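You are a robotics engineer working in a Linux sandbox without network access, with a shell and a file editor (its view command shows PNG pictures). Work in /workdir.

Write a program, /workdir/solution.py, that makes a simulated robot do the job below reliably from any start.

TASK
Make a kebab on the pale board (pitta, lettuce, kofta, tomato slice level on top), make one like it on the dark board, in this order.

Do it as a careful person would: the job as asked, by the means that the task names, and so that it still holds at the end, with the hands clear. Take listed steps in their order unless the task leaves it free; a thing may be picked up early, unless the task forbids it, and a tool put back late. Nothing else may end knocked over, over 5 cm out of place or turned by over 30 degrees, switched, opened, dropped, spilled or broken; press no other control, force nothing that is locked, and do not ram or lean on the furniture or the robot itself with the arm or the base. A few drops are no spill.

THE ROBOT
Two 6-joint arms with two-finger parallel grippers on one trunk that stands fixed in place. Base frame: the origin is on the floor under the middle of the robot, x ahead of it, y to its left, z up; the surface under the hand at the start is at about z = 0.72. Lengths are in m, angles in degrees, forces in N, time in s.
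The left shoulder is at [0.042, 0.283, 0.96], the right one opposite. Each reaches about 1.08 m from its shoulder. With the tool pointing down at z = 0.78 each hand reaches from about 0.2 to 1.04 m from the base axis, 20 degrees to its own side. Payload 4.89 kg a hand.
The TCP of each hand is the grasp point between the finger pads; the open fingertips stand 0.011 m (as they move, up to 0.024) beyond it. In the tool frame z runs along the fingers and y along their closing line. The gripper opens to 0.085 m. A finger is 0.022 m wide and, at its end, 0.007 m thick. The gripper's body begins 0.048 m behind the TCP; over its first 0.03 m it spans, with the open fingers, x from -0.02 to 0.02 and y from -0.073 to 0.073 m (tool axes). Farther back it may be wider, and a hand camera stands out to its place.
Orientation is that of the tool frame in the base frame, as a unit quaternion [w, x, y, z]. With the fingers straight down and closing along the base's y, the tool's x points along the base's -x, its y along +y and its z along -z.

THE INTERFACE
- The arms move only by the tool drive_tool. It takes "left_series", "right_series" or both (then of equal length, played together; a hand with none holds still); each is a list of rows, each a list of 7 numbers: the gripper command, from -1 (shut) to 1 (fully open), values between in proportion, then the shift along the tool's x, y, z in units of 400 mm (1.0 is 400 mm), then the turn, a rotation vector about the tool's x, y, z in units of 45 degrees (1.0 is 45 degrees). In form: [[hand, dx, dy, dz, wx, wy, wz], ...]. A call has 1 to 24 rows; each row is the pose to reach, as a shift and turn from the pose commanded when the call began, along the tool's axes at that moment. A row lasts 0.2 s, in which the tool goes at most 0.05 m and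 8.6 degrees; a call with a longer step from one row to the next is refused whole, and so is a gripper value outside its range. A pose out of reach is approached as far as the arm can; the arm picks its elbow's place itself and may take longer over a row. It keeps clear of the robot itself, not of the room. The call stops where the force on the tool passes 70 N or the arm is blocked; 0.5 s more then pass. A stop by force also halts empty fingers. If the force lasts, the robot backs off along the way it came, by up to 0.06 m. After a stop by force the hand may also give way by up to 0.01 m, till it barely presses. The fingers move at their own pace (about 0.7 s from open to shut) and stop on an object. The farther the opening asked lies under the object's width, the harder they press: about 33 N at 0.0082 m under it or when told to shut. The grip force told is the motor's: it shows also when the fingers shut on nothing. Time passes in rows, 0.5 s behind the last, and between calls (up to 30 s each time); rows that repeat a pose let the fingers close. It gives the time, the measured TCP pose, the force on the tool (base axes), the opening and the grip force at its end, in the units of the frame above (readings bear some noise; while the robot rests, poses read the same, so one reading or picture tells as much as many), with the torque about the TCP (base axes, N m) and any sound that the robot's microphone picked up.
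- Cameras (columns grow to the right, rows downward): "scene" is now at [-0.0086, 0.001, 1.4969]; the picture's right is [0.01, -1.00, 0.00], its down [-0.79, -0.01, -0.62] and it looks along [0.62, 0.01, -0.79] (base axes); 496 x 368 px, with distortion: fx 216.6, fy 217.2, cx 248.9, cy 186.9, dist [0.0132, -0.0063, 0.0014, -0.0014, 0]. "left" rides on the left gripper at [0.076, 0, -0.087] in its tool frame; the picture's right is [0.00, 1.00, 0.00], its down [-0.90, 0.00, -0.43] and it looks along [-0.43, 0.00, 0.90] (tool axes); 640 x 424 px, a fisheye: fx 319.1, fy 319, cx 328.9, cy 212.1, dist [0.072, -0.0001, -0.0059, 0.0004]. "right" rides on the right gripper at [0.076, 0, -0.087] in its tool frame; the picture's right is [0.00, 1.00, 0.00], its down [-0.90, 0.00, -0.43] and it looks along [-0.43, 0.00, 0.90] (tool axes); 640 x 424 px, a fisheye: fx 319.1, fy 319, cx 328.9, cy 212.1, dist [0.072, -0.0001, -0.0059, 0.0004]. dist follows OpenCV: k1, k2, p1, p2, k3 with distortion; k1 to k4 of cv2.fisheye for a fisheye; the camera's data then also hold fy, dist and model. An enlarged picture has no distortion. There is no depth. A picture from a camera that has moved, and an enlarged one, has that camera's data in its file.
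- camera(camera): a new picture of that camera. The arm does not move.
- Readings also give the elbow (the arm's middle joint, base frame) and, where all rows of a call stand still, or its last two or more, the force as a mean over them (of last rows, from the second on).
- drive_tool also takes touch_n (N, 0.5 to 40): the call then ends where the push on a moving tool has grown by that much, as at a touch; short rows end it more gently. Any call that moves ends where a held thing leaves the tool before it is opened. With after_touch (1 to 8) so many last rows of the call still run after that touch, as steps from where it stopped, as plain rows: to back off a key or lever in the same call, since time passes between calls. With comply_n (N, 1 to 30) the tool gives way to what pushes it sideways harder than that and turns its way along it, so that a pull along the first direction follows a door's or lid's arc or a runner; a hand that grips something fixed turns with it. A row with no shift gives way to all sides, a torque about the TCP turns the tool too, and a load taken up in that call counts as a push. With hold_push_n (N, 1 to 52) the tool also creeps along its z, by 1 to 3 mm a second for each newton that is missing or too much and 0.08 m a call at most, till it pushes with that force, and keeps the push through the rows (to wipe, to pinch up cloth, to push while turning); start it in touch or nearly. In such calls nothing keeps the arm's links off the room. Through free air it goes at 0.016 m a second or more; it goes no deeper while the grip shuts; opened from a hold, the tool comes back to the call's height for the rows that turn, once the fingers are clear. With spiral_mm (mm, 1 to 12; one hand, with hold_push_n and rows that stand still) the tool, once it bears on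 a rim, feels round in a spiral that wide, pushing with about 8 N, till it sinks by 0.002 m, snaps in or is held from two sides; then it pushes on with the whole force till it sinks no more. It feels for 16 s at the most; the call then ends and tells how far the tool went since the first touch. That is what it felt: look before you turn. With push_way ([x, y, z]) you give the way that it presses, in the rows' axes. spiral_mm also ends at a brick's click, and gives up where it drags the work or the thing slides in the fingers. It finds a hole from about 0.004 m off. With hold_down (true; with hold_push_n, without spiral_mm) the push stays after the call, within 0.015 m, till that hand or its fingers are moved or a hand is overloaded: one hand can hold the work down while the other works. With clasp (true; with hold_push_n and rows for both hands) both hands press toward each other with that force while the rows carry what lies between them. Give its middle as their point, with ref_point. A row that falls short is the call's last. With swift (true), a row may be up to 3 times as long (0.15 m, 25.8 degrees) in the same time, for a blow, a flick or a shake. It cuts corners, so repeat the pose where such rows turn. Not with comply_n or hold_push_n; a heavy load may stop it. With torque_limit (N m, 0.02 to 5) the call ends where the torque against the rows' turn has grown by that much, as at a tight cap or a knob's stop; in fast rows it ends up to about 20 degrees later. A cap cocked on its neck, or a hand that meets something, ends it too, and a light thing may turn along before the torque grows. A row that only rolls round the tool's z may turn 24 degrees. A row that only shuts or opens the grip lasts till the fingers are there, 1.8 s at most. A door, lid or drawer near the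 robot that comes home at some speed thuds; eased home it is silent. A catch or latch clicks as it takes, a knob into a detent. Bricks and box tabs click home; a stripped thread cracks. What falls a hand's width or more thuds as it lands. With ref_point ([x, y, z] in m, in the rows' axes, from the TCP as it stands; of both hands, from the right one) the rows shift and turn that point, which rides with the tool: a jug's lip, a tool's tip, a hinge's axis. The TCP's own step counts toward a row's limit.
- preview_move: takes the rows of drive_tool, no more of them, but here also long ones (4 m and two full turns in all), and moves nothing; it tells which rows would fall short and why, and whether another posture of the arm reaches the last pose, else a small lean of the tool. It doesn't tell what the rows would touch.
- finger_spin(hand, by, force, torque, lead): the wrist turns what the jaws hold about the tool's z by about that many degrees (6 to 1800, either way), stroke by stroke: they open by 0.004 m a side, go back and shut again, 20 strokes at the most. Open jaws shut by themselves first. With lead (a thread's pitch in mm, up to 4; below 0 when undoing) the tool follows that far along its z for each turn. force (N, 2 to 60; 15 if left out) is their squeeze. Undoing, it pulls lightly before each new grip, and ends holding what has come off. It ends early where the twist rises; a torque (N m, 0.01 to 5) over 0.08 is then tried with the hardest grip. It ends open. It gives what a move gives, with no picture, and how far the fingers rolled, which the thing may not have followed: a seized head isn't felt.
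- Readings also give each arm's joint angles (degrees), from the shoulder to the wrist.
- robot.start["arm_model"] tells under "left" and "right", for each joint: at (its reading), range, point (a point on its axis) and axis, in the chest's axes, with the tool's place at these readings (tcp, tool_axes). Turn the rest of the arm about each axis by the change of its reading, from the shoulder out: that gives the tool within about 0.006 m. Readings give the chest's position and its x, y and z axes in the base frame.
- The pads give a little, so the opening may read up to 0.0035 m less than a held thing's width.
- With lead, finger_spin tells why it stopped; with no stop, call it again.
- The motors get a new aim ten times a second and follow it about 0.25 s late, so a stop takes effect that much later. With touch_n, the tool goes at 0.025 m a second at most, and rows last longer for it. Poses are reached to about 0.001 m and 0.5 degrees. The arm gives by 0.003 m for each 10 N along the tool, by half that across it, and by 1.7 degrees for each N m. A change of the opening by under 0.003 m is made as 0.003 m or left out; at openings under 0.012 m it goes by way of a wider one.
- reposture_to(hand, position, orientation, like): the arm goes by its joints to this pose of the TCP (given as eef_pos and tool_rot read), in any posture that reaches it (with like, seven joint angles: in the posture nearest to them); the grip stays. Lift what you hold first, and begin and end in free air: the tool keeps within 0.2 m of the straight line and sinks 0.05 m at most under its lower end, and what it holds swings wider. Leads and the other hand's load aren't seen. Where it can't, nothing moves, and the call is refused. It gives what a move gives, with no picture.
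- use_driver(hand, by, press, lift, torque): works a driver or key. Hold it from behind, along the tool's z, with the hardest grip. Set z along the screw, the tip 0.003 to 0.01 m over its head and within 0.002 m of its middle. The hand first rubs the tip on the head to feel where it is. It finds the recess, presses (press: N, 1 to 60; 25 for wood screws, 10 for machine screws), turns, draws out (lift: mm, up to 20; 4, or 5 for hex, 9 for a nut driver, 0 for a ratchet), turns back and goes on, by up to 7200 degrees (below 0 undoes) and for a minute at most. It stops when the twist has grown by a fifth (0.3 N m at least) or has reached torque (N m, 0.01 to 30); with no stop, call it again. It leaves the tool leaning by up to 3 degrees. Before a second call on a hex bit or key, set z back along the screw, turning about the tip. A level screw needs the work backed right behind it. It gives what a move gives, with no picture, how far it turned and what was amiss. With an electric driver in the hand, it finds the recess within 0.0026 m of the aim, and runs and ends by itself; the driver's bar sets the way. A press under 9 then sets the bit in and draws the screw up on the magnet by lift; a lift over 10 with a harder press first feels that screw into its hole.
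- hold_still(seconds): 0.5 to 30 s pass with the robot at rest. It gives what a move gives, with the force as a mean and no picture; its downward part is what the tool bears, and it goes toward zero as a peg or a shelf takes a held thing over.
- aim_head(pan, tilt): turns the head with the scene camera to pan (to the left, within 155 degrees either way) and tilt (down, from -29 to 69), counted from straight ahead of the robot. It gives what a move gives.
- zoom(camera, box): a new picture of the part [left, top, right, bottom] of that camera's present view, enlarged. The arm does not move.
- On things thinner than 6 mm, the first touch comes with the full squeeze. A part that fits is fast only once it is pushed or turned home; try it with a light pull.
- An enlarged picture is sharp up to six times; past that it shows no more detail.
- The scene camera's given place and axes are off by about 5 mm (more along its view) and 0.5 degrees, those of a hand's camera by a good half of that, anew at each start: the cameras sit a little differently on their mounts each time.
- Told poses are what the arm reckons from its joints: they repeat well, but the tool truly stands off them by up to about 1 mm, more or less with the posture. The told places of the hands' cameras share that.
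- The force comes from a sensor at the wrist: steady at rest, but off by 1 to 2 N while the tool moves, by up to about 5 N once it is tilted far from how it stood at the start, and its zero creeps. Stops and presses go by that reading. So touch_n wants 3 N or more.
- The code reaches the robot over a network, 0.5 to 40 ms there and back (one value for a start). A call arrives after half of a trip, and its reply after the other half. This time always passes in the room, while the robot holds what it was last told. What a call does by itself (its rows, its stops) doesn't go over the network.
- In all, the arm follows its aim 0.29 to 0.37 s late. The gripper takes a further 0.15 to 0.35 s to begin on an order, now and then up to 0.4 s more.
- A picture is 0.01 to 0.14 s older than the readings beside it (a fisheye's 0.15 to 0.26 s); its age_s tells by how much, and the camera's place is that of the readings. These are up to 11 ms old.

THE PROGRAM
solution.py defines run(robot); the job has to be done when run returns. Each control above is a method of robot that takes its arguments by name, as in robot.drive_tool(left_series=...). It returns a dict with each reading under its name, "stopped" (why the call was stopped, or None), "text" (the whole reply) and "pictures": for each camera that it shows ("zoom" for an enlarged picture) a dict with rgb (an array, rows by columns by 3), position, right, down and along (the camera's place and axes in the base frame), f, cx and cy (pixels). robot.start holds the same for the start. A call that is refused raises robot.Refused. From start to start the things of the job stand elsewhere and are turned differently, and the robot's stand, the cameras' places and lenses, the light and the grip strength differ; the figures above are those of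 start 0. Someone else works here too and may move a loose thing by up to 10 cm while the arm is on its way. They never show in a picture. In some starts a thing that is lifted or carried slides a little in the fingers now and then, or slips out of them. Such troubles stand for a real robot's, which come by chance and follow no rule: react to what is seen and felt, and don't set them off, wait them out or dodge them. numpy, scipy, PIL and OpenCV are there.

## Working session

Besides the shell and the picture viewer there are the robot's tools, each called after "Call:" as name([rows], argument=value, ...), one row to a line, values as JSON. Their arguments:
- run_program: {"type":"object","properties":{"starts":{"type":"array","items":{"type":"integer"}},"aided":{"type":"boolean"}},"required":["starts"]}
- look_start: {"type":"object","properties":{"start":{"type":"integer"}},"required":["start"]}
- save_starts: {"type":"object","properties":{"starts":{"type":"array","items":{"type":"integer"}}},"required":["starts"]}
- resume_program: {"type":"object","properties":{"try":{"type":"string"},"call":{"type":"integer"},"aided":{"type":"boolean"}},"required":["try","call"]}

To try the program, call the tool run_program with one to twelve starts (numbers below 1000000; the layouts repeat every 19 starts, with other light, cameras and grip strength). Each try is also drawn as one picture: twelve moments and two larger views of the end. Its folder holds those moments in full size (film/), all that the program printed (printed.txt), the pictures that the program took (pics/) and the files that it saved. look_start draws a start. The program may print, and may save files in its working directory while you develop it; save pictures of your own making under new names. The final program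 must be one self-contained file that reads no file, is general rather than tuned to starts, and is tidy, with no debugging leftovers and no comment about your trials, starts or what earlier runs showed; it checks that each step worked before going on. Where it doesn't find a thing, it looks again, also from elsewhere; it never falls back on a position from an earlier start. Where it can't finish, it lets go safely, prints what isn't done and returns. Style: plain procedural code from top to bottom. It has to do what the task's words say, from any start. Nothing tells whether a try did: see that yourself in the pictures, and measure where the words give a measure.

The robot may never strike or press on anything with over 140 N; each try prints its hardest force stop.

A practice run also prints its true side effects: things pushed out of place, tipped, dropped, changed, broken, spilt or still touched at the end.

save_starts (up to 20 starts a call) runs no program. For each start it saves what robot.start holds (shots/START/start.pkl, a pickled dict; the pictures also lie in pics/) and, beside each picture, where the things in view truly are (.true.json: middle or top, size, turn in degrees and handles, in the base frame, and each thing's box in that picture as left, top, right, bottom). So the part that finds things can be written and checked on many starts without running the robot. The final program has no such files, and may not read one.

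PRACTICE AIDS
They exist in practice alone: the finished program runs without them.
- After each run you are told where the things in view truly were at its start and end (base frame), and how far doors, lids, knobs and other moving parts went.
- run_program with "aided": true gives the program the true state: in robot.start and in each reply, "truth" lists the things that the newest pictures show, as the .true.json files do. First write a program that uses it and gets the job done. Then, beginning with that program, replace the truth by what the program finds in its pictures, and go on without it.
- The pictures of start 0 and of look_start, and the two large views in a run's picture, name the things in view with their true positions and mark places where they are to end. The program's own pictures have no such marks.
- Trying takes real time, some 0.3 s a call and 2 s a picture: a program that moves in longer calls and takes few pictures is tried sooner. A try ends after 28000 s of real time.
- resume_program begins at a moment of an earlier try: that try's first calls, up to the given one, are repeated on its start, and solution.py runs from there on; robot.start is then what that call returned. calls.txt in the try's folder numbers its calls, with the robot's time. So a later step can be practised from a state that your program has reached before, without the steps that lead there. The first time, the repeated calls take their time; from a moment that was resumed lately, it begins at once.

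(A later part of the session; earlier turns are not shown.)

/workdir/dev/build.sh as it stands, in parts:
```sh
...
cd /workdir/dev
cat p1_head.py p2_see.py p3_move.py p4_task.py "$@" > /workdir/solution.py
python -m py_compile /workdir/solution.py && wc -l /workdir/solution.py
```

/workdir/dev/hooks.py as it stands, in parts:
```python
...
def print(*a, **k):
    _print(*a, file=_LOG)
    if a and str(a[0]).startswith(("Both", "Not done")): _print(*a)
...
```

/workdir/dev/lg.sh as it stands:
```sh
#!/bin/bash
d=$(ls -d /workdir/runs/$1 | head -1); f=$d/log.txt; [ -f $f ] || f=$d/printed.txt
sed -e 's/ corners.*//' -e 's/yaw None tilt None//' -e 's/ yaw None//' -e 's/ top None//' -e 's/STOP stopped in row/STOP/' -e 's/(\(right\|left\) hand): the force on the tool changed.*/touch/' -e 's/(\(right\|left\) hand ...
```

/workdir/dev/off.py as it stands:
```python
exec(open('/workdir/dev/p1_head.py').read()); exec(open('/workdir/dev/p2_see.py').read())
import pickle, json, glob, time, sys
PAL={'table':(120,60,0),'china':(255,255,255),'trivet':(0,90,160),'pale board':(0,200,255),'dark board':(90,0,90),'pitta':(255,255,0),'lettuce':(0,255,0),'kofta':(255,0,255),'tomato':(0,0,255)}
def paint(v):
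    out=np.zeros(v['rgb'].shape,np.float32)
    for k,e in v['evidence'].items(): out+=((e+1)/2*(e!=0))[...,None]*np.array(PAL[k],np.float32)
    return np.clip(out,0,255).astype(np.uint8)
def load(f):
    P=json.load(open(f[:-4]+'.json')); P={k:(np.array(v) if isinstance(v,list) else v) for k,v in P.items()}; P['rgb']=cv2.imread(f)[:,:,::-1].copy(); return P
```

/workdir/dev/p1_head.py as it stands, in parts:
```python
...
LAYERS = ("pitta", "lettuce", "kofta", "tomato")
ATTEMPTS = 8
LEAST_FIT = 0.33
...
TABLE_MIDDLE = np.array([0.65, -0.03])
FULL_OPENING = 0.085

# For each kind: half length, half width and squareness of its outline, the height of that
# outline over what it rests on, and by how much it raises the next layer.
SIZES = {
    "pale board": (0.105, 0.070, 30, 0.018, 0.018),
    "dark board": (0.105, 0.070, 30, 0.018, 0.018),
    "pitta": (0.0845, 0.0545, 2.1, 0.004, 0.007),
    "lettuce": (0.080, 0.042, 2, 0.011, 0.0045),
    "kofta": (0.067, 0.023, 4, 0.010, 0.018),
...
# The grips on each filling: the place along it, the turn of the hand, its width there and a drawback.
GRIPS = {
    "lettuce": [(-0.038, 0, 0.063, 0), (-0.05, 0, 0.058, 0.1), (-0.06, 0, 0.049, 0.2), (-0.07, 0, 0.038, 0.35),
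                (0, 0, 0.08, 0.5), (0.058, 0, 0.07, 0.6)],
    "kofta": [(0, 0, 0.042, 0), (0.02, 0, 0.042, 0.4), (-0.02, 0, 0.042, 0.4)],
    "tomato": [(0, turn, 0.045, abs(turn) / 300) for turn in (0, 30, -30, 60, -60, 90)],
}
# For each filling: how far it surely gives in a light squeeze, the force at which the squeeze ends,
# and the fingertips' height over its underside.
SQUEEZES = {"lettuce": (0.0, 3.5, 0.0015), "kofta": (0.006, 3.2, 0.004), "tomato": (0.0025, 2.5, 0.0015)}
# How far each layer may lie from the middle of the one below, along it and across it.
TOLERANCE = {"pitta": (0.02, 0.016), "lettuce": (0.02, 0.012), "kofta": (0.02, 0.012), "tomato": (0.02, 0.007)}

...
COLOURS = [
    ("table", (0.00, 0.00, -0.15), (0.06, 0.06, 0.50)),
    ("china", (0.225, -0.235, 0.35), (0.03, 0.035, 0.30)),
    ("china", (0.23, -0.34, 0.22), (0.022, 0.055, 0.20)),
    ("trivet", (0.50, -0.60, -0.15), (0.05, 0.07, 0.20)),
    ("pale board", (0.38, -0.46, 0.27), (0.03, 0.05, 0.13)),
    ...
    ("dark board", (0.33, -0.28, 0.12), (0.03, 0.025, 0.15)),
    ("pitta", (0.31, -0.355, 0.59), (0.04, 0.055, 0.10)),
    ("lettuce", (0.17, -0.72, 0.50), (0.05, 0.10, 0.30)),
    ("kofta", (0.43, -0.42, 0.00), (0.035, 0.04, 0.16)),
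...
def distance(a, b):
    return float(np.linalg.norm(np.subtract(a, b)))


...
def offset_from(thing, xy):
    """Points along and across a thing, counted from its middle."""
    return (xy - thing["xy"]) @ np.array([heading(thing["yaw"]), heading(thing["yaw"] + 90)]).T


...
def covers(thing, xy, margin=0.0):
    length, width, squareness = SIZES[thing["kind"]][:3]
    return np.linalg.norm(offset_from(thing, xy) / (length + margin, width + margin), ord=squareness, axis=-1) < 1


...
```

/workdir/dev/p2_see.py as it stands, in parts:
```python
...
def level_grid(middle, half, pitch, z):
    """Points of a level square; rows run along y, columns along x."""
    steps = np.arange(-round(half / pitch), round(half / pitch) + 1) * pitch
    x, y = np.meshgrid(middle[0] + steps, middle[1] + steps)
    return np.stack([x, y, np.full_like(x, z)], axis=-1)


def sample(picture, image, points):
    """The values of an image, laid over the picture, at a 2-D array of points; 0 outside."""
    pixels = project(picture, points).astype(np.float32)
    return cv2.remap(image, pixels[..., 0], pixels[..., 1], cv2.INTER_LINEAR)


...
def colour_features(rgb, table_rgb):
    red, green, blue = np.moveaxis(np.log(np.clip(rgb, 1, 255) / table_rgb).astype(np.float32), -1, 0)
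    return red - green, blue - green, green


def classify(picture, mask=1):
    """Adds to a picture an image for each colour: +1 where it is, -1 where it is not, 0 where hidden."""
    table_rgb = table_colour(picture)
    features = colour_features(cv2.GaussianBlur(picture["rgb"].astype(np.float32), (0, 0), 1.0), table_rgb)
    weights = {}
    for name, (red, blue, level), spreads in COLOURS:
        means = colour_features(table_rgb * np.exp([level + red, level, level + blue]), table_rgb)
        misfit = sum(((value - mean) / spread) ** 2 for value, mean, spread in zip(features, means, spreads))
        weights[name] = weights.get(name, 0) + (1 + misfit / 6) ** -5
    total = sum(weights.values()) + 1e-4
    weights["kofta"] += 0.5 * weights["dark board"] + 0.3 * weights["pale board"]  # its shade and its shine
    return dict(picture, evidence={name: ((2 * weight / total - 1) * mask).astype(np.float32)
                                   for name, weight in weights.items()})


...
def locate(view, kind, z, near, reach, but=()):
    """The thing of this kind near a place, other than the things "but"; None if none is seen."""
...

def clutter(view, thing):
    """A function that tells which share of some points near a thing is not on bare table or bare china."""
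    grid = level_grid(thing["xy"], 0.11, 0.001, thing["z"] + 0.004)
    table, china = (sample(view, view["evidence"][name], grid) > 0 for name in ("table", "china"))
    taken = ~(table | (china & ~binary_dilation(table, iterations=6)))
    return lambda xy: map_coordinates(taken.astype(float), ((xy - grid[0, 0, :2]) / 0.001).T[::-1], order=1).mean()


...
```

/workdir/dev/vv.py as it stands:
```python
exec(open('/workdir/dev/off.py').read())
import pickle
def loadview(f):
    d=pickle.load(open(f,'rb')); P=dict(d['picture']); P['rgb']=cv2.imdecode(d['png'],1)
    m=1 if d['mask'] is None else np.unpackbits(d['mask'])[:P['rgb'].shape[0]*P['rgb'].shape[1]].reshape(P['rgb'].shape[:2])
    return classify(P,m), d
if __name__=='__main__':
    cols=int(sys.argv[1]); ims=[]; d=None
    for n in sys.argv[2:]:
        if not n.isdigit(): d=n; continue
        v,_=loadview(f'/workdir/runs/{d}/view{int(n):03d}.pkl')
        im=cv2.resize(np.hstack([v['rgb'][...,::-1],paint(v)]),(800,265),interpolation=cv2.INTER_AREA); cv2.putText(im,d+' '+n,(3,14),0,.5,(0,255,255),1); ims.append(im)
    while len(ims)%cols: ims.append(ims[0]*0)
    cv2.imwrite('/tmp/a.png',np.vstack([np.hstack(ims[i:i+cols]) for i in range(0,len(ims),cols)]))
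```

```bash
cd /workdir/dev; grep -n "preview\|choose_hand" /workdir/runs/016_start5/printed.txt | tail -4; tail -14 /workdir/runs/016_start5/calls.txt | cut -c1-250; cat > /tmp/rc.py <<'E'
import glob,json,numpy as np
for s in range(19):
    f=glob.glob(f'/workdir/shots/{s}/pics/*scene.true.json')[0]; T=json.load(open(f)); T=T['things'] if isinstance(T,dict) else T
    o=[]
    for n in ('tomato slice','pale board','dark board','warm pitta','cos lettuce leaf'):
        for t in T:
            if t['name']==n: c=np.array(t['centre'][:2]); o.append(f"{n[:3]} L{np.linalg.norm(c-(0.06,0.42)):.2f} R{np.linalg.norm(c-(0.06,-0.42)):.2f}")
    print(s,' | '.join(o))
E
python /tmp/rc.py
```

```text
158: choose_hand: right
165: choose_hand: right
193: choose_hand: right
200: choose_hand: right
94 126.2 s drive_tool
95 127.4 s drive_tool
96 128.6 s drive_tool
97 128.6 s preview_move
98 130.4 s drive_tool
99 130.5 s camera
100 130.6 s preview_move
101 132.3 s drive_tool
102 132.3 s camera
103 133.9 s drive_tool
104 133.9 s camera
105 134.8 s drive_tool
106 136.8 s drive_tool
107 141.3 s drive_tool
0 tom L0.82 R0.78 | tom L0.84 R0.72 | pal L0.62 R0.81 | dar L0.64 R0.56 | war L0.46 R0.94 | war L0.78 R1.09 | cos L0.89 R0.50 | cos L0.95 R0.60
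1 tom L0.70 R0.91 | tom L0.74 R0.87 | pal L0.43 R0.73 | dar L0.59 R0.57 | war L0.42 R0.93 | war L0.72 R1.07 | cos L0.90 R0.48 | cos L0.98 R0.57
2 tom L0.89 R0.95 | tom L0.89 R0.89 | pal L0.46 R0.78 | dar L0.77 R0.73 | war L0.48 R1.01 | war L0.75 R1.07 | cos L0.90 R0.58 | cos L0.96 R0.68
3 tom L0.93 R0.75 | tom L0.96 R0.71 | pal L0.58 R0.63 | dar L0.82 R0.51 | war L0.53 R0.80 | war L0.72 R0.92 | cos L1.07 R0.57 | cos L1.11 R0.67
4 tom L0.86 R0.96 | tom L0.90 R0.92 | pal L0.60 R0.83 | dar L0.61 R0.58 | war L0.52 R0.99 | war L0.83 R1.16 | cos L1.05 R0.83 | cos L1.14 R0.92
5 tom L0.90 R1.01 | tom L0.89 R0.94 | pal L0.63 R0.82 | dar L0.75 R0.64 | war L0.62 R1.00 | war L0.81 R1.10 | cos L1.03 R0.64 | cos L1.09 R0.74
6 tom L0.79 R0.88 | tom L0.81 R0.83 | pal L0.54 R0.77 | dar L0.72 R0.63 | war L0.45 R0.94 | war L0.73 R1.04 | cos L0.96 R0.59 | cos L1.04 R0.69
7 tom L0.79 R0.88 | tom L0.83 R0.85 | pal L0.46 R0.76 | dar L0.64 R0.60 | war L0.52 R1.03 | war L0.70 R1.09 | cos L0.97 R0.67 | cos L1.04 R0.76
8 tom L0.79 R0.86 | tom L0.79 R0.79 | pal L0.61 R0.72 | dar L0.70 R0.47 | war L0.42 R0.85 | war L0.71 R0.95 | cos L0.97 R0.50 | cos L1.01 R0.59
9 tom L0.83 R0.79 | tom L0.87 R0.75 | pal L0.55 R0.52 | dar L0.80 R0.55 | war L0.43 R0.77 | war L0.68 R0.89 | cos L1.04 R0.50 | cos L1.06 R0.59
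10 tom L0.88 R0.88 | tom L0.95 R0.89 | pal L0.58 R0.82 | dar L0.72 R0.64 | war L0.56 R1.00 | war L0.73 R1.14 | cos L1.02 R0.72 | cos L1.09 R0.81
11 tom L0.73 R0.85 | tom L0.74 R0.78 | pal L0.39 R0.61 | dar L0.58 R0.48 | war L0.50 R0.89 | war L0.73 R1.05 | cos L0.89 R0.51 | cos L0.95 R0.60
12 tom L0.91 R0.87 | tom L0.94 R0.83 | pal L0.62 R0.71 | dar L0.75 R0.57 | war L0.53 R0.86 | war L0.78 R1.02 | cos L1.08 R0.65 | cos L1.16 R0.74
13 tom L0.80 R0.80 | tom L0.86 R0.79 | pal L0.53 R0.78 | dar L0.70 R0.62 | war L0.40 R0.94 | war L0.70 R1.02 | cos L0.88 R0.52 | cos L0.94 R0.62
14 tom L0.77 R0.94 | tom L0.82 R0.91 | pal L0.58 R0.78 | dar L0.68 R0.58 | war L0.58 R1.03 | war L0.77 R1.11 | cos L1.01 R0.66 | cos L1.09 R0.75
15 tom L0.93 R0.83 | tom L1.00 R0.84 | pal L0.60 R0.71 | dar L0.79 R0.64 | war L0.57 R0.94 | war L0.74 R1.03 | cos L1.02 R0.61 | cos L1.08 R0.70
16 tom L0.82 R0.91 | tom L0.84 R0.85 | pal L0.58 R0.79 | dar L0.69 R0.61 | war L0.53 R0.99 | war L0.75 R1.02 | cos L0.93 R0.60 | cos L0.99 R0.70
17 tom L0.89 R0.86 | tom L0.96 R0.88 | pal L0.65 R0.72 | dar L0.76 R0.56 | war L0.52 R0.90 | war L0.77 R1.02 | cos L1.09 R0.66 | cos L1.16 R0.76
18 tom L0.80 R0.82 | tom L0.84 R0.78 | pal L0.61 R0.65 | dar L0.78 R0.48 | war L0.44 R0.80 | war L0.76 R0.96 | cos L1.03 R0.52 | cos L1.08 R0.62
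```

```bash
cd /workdir/dev; ./lg.sh 016_start4 | grep -v "spot:" | sed -e 's/ F \[[^]]*\]//' | sed -n '/#30 /,/#55 /p' | head -30; ./lg.sh 016_start4 | head -6; python - <<'E'
import pickle,numpy as np
s=pickle.load(open('/workdir/shots/4/start.pkl','rb')); m=s['arm_model']['right']
print(m)
E
```

```text
 #30 t=45.4 l x11 p [0.45, 0.5594, 1.0104] w 0.0851 gf 0.1 
 #31 preview right hand would fall short: row 1 (row 1: joint 3 at its end (1 is at the shoulder); short by 0.005 m and 1.0 degrees; another posture of the arm reaches th
 #32 preview left hand would fall short: row 1, 2 (row 1: joint 3 at its end (1 is at the shoulder); short by 0.264 m and 18.0 degrees; another posture of the arm reaches
 #33 preview right hand would fall short: row 1 (row 1: joint 3 at its end (1 is at the shoulder); short by 0.005 m and 1.0 degrees; another posture of the arm reaches th
 #34 t=49.2 r x15 p [0.9646, -0.2634, 0.8417] w 0.0851 gf 0.0 
 inspect: lettuce [ 0.965 -0.268] yaw 74 z 0.7240 fit 0.81 | err [0. 0.] tz 0.732 yaw -106.0
 choose_grip: {cost: 0.1716, along: -0.05, turn: 0.0, width: 0.058, across: 0.001, opening: 0.072}
 #36 t=50.8 r x4 p [0.9499, -0.316, 0.7793] w 0.072 gf 0.2 
 #38 t=51.8 r x1 p [0.9506, -0.3168, 0.7622] w 0.0723 gf 0.1 
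 #39 t=54.2 r x11 p [0.9507, -0.317, 0.7431] w 0.0723 gf 0.0 STOP 9 touch
 #40 t=55.0 r x1 p [0.95, -0.3171, 0.7488] w 0.0723 gf 0.1 
 #41 t=56.2 r x1 p [0.95, -0.317, 0.7489] w 0.0582 gf 0.0 
 #42 t=57.7 r x1 p [0.9501, -0.317, 0.749] w 0.055 gf 0.1 
 #43 t=59.2 r x1 p [0.9502, -0.317, 0.7495] w 0.0525 gf 18.0 
 pick_filling: lettuce [ 0.964 -0.2687] yaw 74 z 0.7260 fit 0.75 | err [-1. -0.7] tz 0.732 yaw -108.0
 #44 t=60.0 r x15 p [0.9498, -0.3171, 0.795] w 0.0515 gf 0.0 STOP 2 LOST
 #46 t=61.9 r x3 p [0.958, -0.2878, 0.835] w 0.0851 gf 0.0 
 #48 t=63.1 r x2 p [0.965, -0.2593, 0.8343] w 0.0851 gf 0.1 
 inspect: lettuce [ 0.9648 -0.267 ] yaw 73 z 0.7240 fit 0.81 | err [-0.2 -0. ] tz 0.732 yaw -108.0
 choose_grip: {cost: -0.0555, along: -0.038, turn: 0.0, width: 0.063, across: 0.0, opening: 0.071}
 #50 t=64.7 r x4 p [0.9534, -0.3034, 0.7802] w 0.071 gf 0.0 
 #52 t=65.7 r x1 p [0.9511, -0.3046, 0.7626] w 0.071 gf 0.0 
 #53 t=68.2 r x11 p [0.9519, -0.3047, 0.741] w 0.0717 gf 0.4 STOP 10 touch
 #54 t=69.0 r x1 p [0.9518, -0.3045, 0.7457] w 0.071 gf 0.1 
 #55 t=70.1 r x1 p [0.9518, -0.3045, 0.7459] w 0.0637 gf 0.9 
 TRUTH t=0.0 warm pitta [0.583, 0.417, 0.751] top 0.755
 TRUTH t=0.0 warm pitta [0.894, 0.389, 0.751] top 0.755
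 TRUTH t=0.0 leaf [0.871, -0.24, 0.732] yaw -106.0 tilt 0
 TRUTH t=0.0 leaf [0.965, -0.268, 0.732] yaw -106.0 tilt 2
 TRUTH t=0.0 lamb kofta [0.722, -0.201, 0.734] top 0.744
 TRUTH t=0.0 lamb kofta [0.79, -0.223, 0.733] top 0.743
{'at': [8.62, 21.28, 0.0, 81.1, 102.5, 90.0, 8.4], 'range': [[-170.0, 170.0], [-95.0, 112.0], [0.0, 0.0], [2.0, 164.0], [-66.0, 273.0], [-170.0, 170.0], [-175.0, 175.0]], 'point': [[0.06, -0.42, 0.0], [0.0393, -0.2836, 0.0], [0.0393, -0.2836, 0.0], [0.2114, -0.39, 0.396], [0.59, -0.3325, 0.312], [0.571, -0.207, 0.312], [0.67, -0.1919, 0.2122]], 'axis': [[0.0, 0.0, 1.0], [-0.15, 0.9887, 0.0], [0.0, 0.0, 0.0], [-0.15, 0.9887, 0.0], [0.15, -0.9887, 0.0], [-0.9887, -0.15, -0.002], [0.002, 0.0003, -1.0]], 'slides': [False, False, False, False, False, False, False], 'tcp': [0.6703, -0.1919, 0.0701], 'tool_axes': [[-1.0, -0.0039, -0.002], [-0.0039, 1.0, 0.0003], [0.002, 0.0003, -1.0]]}
```

```bash
cd /workdir/dev; mkdir -p v2 && cp p?_*.py v2/; cat > cs2.py <<'E'
__name__='x'
exec(open('vv.py').read())
K = {'warm pitta': 'pitta', 'cos lettuce leaf': 'lettuce', 'lamb kofta': 'kofta', 'tomato slice': 'tomato'}
rows=pickle.load(open('/tmp/cs.pkl','rb'))
def probs(px,tb,C):
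    f=colour_features(px,tb); w={}
    for name,(r,b,l),sp in C:
        m=colour_features(tb*np.exp([l+r,l,l+b]),tb)
        w[name]=w.get(name,0)+(1+sum(((v-a)/s)**2 for v,a,s in zip(f,m,sp))/6)**-5
    t=sum(w.values())+1e-4
    return {k:float((v/t).mean()) for k,v in w.items()}
def ev(C,lab):
    P=np.array([probs(r[5],r[3],C)['pitta'] for r in rows if r[0]=='pitta']); Q=np.array([[probs(r[5],r[3],C)[k] for k in('pitta','china')] for r in rows if r[0]=='china'])
    print(lab,'pitta',np.percentile(P,[0,2,5,25,50]).round(2),'china as pitta',np.percentile(Q[:,0],[50,75,95,100]).round(2),'china',np.percentile(Q[:,1],[0,5,25,50]).round(2))
ev(COLOURS,'now')
base=[c for c in COLOURS if c[0] not in('pitta','china')]
for lab,ch,pi in [
 ('a',[((0.225,-0.235,0.35),(0.03,0.035,0.30)),((0.23,-0.34,0.22),(0.022,0.055,0.20))],[((0.31,-0.355,0.59),(0.04,0.055,0.10)),((0.24,-0.31,0.56),(0.03,0.035,0.07))]),
 ('b',[((0.235,-0.235,0.45),(0.025,0.028,0.30)),((0.23,-0.34,0.18),(0.022,0.055,0.14))],[((0.31,-0.355,0.57),(0.04,0.055,0.11)),((0.24,-0.31,0.56),(0.03,0.035,0.07))]),
 ('c',[((0.235,-0.235,0.45),(0.025,0.028,0.30)),((0.23,-0.34,0.18),(0.022,0.055,0.14))],[((0.31,-0.36,0.56),(0.05,0.06,0.12)),((0.24,-0.31,0.56),(0.035,0.035,0.08))]),
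 ('d',[((0.235,-0.235,0.45),(0.025,0.028,0.30)),((0.23,-0.34,0.18),(0.022,0.055,0.14))],[((0.29,-0.35,0.56),(0.06,0.055,0.11))]),
 ]:
    ev(base+[('china',*c) for c in ch]+[('pitta',*c) for c in pi],lab)
E
python cs2.py
```

```text
now pitta [0.16 0.27 0.36 0.66 0.75] china as pitta [0.03 0.04 0.09 0.28] china [0.29 0.71 0.89 0.95]
a pitta [0.24 0.38 0.48 0.72 0.79] china as pitta [0.09 0.13 0.22 0.38] china [0.28 0.64 0.81 0.87]
b pitta [0.28 0.47 0.58 0.77 0.82] china as pitta [0.08 0.13 0.24 0.41] china [0.26 0.59 0.79 0.87]
c pitta [0.28 0.49 0.61 0.8  0.84] china as pitta [0.1  0.16 0.27 0.45] china [0.26 0.58 0.77 0.85]
d pitta [0.24 0.4  0.52 0.76 0.81] china as pitta [0.07 0.11 0.18 0.32] china [0.27 0.62 0.82 0.89]
```

```bash
cd /workdir/dev; cat >> cs2.py <<'E'
C=base+[('china',(0.235,-0.235,0.45),(0.025,0.028,0.30)),('china',(0.23,-0.34,0.18),(0.022,0.055,0.14)),('pitta',(0.31,-0.36,0.56),(0.05,0.06,0.12)),('pitta',(0.24,-0.31,0.56),(0.035,0.035,0.08))]
R=[(probs(r[5],r[3],C),r) for r in rows]
for p,r in sorted([x for x in R if x[1][0]=='pitta'],key=lambda x:x[0]['pitta'])[:8]+sorted([x for x in R if x[1][0]=='china'],key=lambda x:x[0]['china'])[:6]:
    print(r[0],r[1],r[3].round(),r[4].round(),np.round(colour_features(r[4],r[3]),2),{k:round(v,2) for k,v in p.items() if v>0.1})
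E
python cs2.py | tail -14
```

```text
pitta 016_start4/view047 [115. 141. 168.] [73. 71. 70.] [ 0.24 -0.18 -0.69] {'table': 0.14, 'tomato': 0.19, 'china': 0.34, 'pitta': 0.28}
pitta 016_start4/view222 [107. 132. 158.] [223. 221. 204.] [ 0.22 -0.26  0.51] {'china': 0.53, 'pitta': 0.4}
pitta 016_start4/view179 [110. 135. 161.] [234. 232. 214.] [ 0.22 -0.25  0.54] {'china': 0.51, 'pitta': 0.44}
pitta 016_start4/view192 [109. 134. 161.] [227. 224. 205.] [ 0.22 -0.27  0.51] {'china': 0.46, 'pitta': 0.47}
pitta 016_start4/view244 [120. 148. 177.] [249. 246. 228.] [ 0.22 -0.26  0.51] {'china': 0.43, 'pitta': 0.5}
pitta 016_start4/view190 [108. 133. 159.] [229. 226. 204.] [ 0.22 -0.28  0.53] {'china': 0.43, 'pitta': 0.5}
pitta 016_start4/view183 [112. 137. 164.] [232. 229. 207.] [ 0.21 -0.28  0.51] {'china': 0.39, 'pitta': 0.54}
pitta 016_start4/view060 [113. 139. 166.] [245. 232. 193.] [ 0.26 -0.37  0.51] {'tomato': 0.13, 'china': 0.18, 'pitta': 0.56}
china 016_start7/view175 [114. 139. 163.] [204. 213. 120.] [ 0.15 -0.73  0.43] {'lettuce': 0.63, 'china': 0.26}
china 016_start11/view034 [ 99. 119. 140.] [60. 59. 59.] [ 0.2  -0.16 -0.71] {'table': 0.19, 'tomato': 0.17, 'china': 0.41, 'pitta': 0.18}
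china 016_start3/view139 [ 92. 113. 134.] [196. 198. 179.] [ 0.19 -0.27  0.56] {'lettuce': 0.47, 'china': 0.48}
china 016_start5/view044 [ 98. 108. 120.] [212. 188. 157.] [ 0.22 -0.28  0.55] {'lettuce': 0.27, 'china': 0.48, 'pitta': 0.24}
china 016_start5/view054 [111. 123. 136.] [241. 214. 180.] [ 0.22 -0.27  0.55] {'lettuce': 0.29, 'china': 0.51, 'pitta': 0.2}
china 016_start5/view051 [116. 126. 140.] [248. 219. 191.] [ 0.21 -0.24  0.55] {'lettuce': 0.28, 'china': 0.52, 'pitta': 0.2}
```

```bash
cd /workdir/dev; python - <<'E'
import re
def sub(f,a,b,n=1):
    s=open(f).read(); assert s.count(a)>=1,(f,a); open(f,'w').write(s.replace(a,b) if n==0 else s.replace(a,b,n))
def between(f,a,b,new):
    s=open(f).read(); i=s.index(a); j=s.index(b,i) if b else len(s); open(f,'w').write(s[:i]+new+s[j:])
# ---- head
sub('p1_head.py','ATTEMPTS = 8','ATTEMPTS = 12')
sub('p1_head.py','FULL_OPENING = 0.085\n','FULL_OPENING = 0.085\nREACH = 0.92  # from an arm\'s upright axis, with the tool pointing down\n')
between('p1_head.py','GRIPS = {','# How far each layer','''GRIPS = {
    "lettuce": [(-0.006, 0, 0.078, 0), (-0.018, 0, 0.075, 0.3), (0.02, 0, 0.08, 0.5), (-0.038, 0, 0.063, 1.2),
                (0.058, 0, 0.07, 1.4)],
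    "kofta": [(0, 0, 0.042, 0), (0.02, 0, 0.042, 0.4), (-0.02, 0, 0.042, 0.4)],
    "tomato": [(0, turn, 0.045, abs(turn) / 300) for turn in (0, 30, -30, 60, -60, 90)],
}
# For each filling: how far under its width the first light squeeze goes, how much deeper each further one,
# and the fingertips' height over its underside.
SQUEEZES = {"lettuce": (0.0038, 0.0018, 0.001), "kofta": (0.012, 0.003, 0.004), "tomato": (0.0057, 0.0017, 0.0015)}
HOLDING_FORCE = 2.2
''')
between('p1_head.py','    ("china", (0.225','    ("trivet"','''    ("china", (0.235, -0.235, 0.45), (0.025, 0.028, 0.30)),
    ("china", (0.23, -0.34, 0.18), (0.022, 0.055, 0.14)),
''')
between('p1_head.py','    ("pitta", (0.31','    ("lettuce", (0.17','''    ("pitta", (0.31, -0.36, 0.56), (0.05, 0.06, 0.12)),
    ("pitta", (0.24, -0.31, 0.56), (0.035, 0.035, 0.08)),
''')
# ---- see
sub('p2_see.py','''  # its shade and its shine
''','''  # its shade and its shine
    weights["pitta"] += 0.3 * weights["china"]  # where it is bleached by the light
''')
sub('p2_see.py','def clutter(view, thing):','''def find_bread(view, z, near, reach, but=()):
    """The patch of pitta nearest to a place, whatever its shape, with the points of its rim; or None."""
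    grid = level_grid(near, reach + 0.1, 0.002, z)
    evidence = cv2.GaussianBlur(sample(view, view["evidence"]["pitta"], grid), (0, 0), 1.5)
    for other in but:
        evidence[covers(other, grid[..., :2], 0.02)] = -1
    bread = cv2.morphologyEx((evidence > 0.02).astype(np.uint8), cv2.MORPH_CLOSE, np.ones((5, 5), np.uint8))
    bread = cv2.morphologyEx(bread, cv2.MORPH_OPEN, cv2.getStructuringElement(cv2.MORPH_ELLIPSE, (7, 7)))
    patches = []
    for contour in cv2.findContours(bread, cv2.RETR_EXTERNAL, cv2.CHAIN_APPROX_NONE)[0]:
        rim = grid[contour[:, 0, 1], contour[:, 0, 0], :2]
        area = cv2.contourArea(contour) * 0.002 ** 2
        if 0.003 < area < 0.025 and distance(rim.mean(axis=0), near) < reach:
            x, y = np.linalg.svd(rim - rim.mean(axis=0), full_matrices=False)[2][0]
            patches.append({"kind": "pitta", "xy": rim.mean(axis=0), "yaw": np.degrees(np.arctan2(y, x)), "z": z,
                            "rim": rim, "area": area})
    return min(patches, key=lambda patch: distance(patch["xy"], near), default=None)


def clutter(view, thing):''')
E
cat > fb.py <<'E'
__name__='x'
exec(open('vv.py').read())
R=[]
for f in sorted(glob.glob('/workdir/runs/016_start*/view*.pkl')):
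    d=pickle.load(open(f,'rb')); T=d['truth'] or []; P=d['picture']
    K=('warm pitta','cos lettuce leaf','lamb kofta','tomato slice')
    C=[t for t in T if t['name']=='warm pitta' and t['centre'][2]<0.76 and not [o for o in T if o is not t and o['name'] in K and distance(o['centre'][:2],t['centre'][:2])<0.07] and (d['mask'] is None or distance(t['centre'][:2],P['position'][:2])<0.09)]
    if not C: continue
    v,_=loadview(f)
    for t in C:
        c=np.array(t['centre']); z=c[2]-0.003
        th=locate(v,'pitta',z,c[:2],0.03); b=find_bread(v,z+0.004,c[:2],0.12)
        if b is None or th is None: print(f[14:],'none',th and th['fit'],b and b['area']); continue
        m=np.linalg.norm(offset_from(th,b['rim'])/SIZES['pitta'][:2],ord=2.1,axis=1)
        R.append((d['mask'] is None,t['top_z']-c[2]>0.008,th['fit'],b['area'],np.percentile(m,5),np.percentile(m,95),f[14:]))
for s in (0,1):
    A=np.array([r[2:6] for r in R if r[0]==s and not r[1]]); print('scene' if s else 'hand',len(A)); print(np.percentile(A,[0,5,25,50,75,100],axis=0).round(4))
for r in R:
    if r[1] or (not r[0] and r[3]<0.013): print(r[6],r[1],np.round(r[2:6],4))
E
python fb.py
```

```text
016_start6/view033.pkl none None 0.00543
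016_start6/view141.pkl none None 0.005572
016_start6/view164.pkl none None 0.00698
016_start6/view166.pkl none None 0.0069
016_start6/view169.pkl none None 0.00359
hand 48
[[0.5788 0.0134 0.6236 1.0109]
 [0.5991 0.0136 0.8233 1.0146]
 [0.6582 0.0138 0.8722 1.0214]
 [0.6975 0.014  0.8885 1.0256]
 [0.7069 0.0142 0.8985 1.0514]
 [0.7415 0.015  0.9212 1.1078]]
scene 26
[[0.6051 0.0136 0.8607 1.0007]
 [0.6146 0.0136 0.8711 1.0121]
 [0.6423 0.0142 0.9132 1.0244]
 [0.6596 0.0144 0.9215 1.0314]
 [0.6889 0.0147 0.9311 1.0361]
 [0.7215 0.015  0.9535 1.0451]]
016_start3/view004.pkl True [0.5993 0.0152 0.9517 1.0843]
016_start3/view105.pkl True [0.6582 0.0137 0.8812 1.0255]
016_start6/view146.pkl True [0.3641 0.0076 0.1989 1.0023]
016_start6/view155.pkl True [0.3479 0.0076 0.2122 1.0021]
016_start7/view042.pkl True [0.6665 0.0135 0.8781 1.1759]
```

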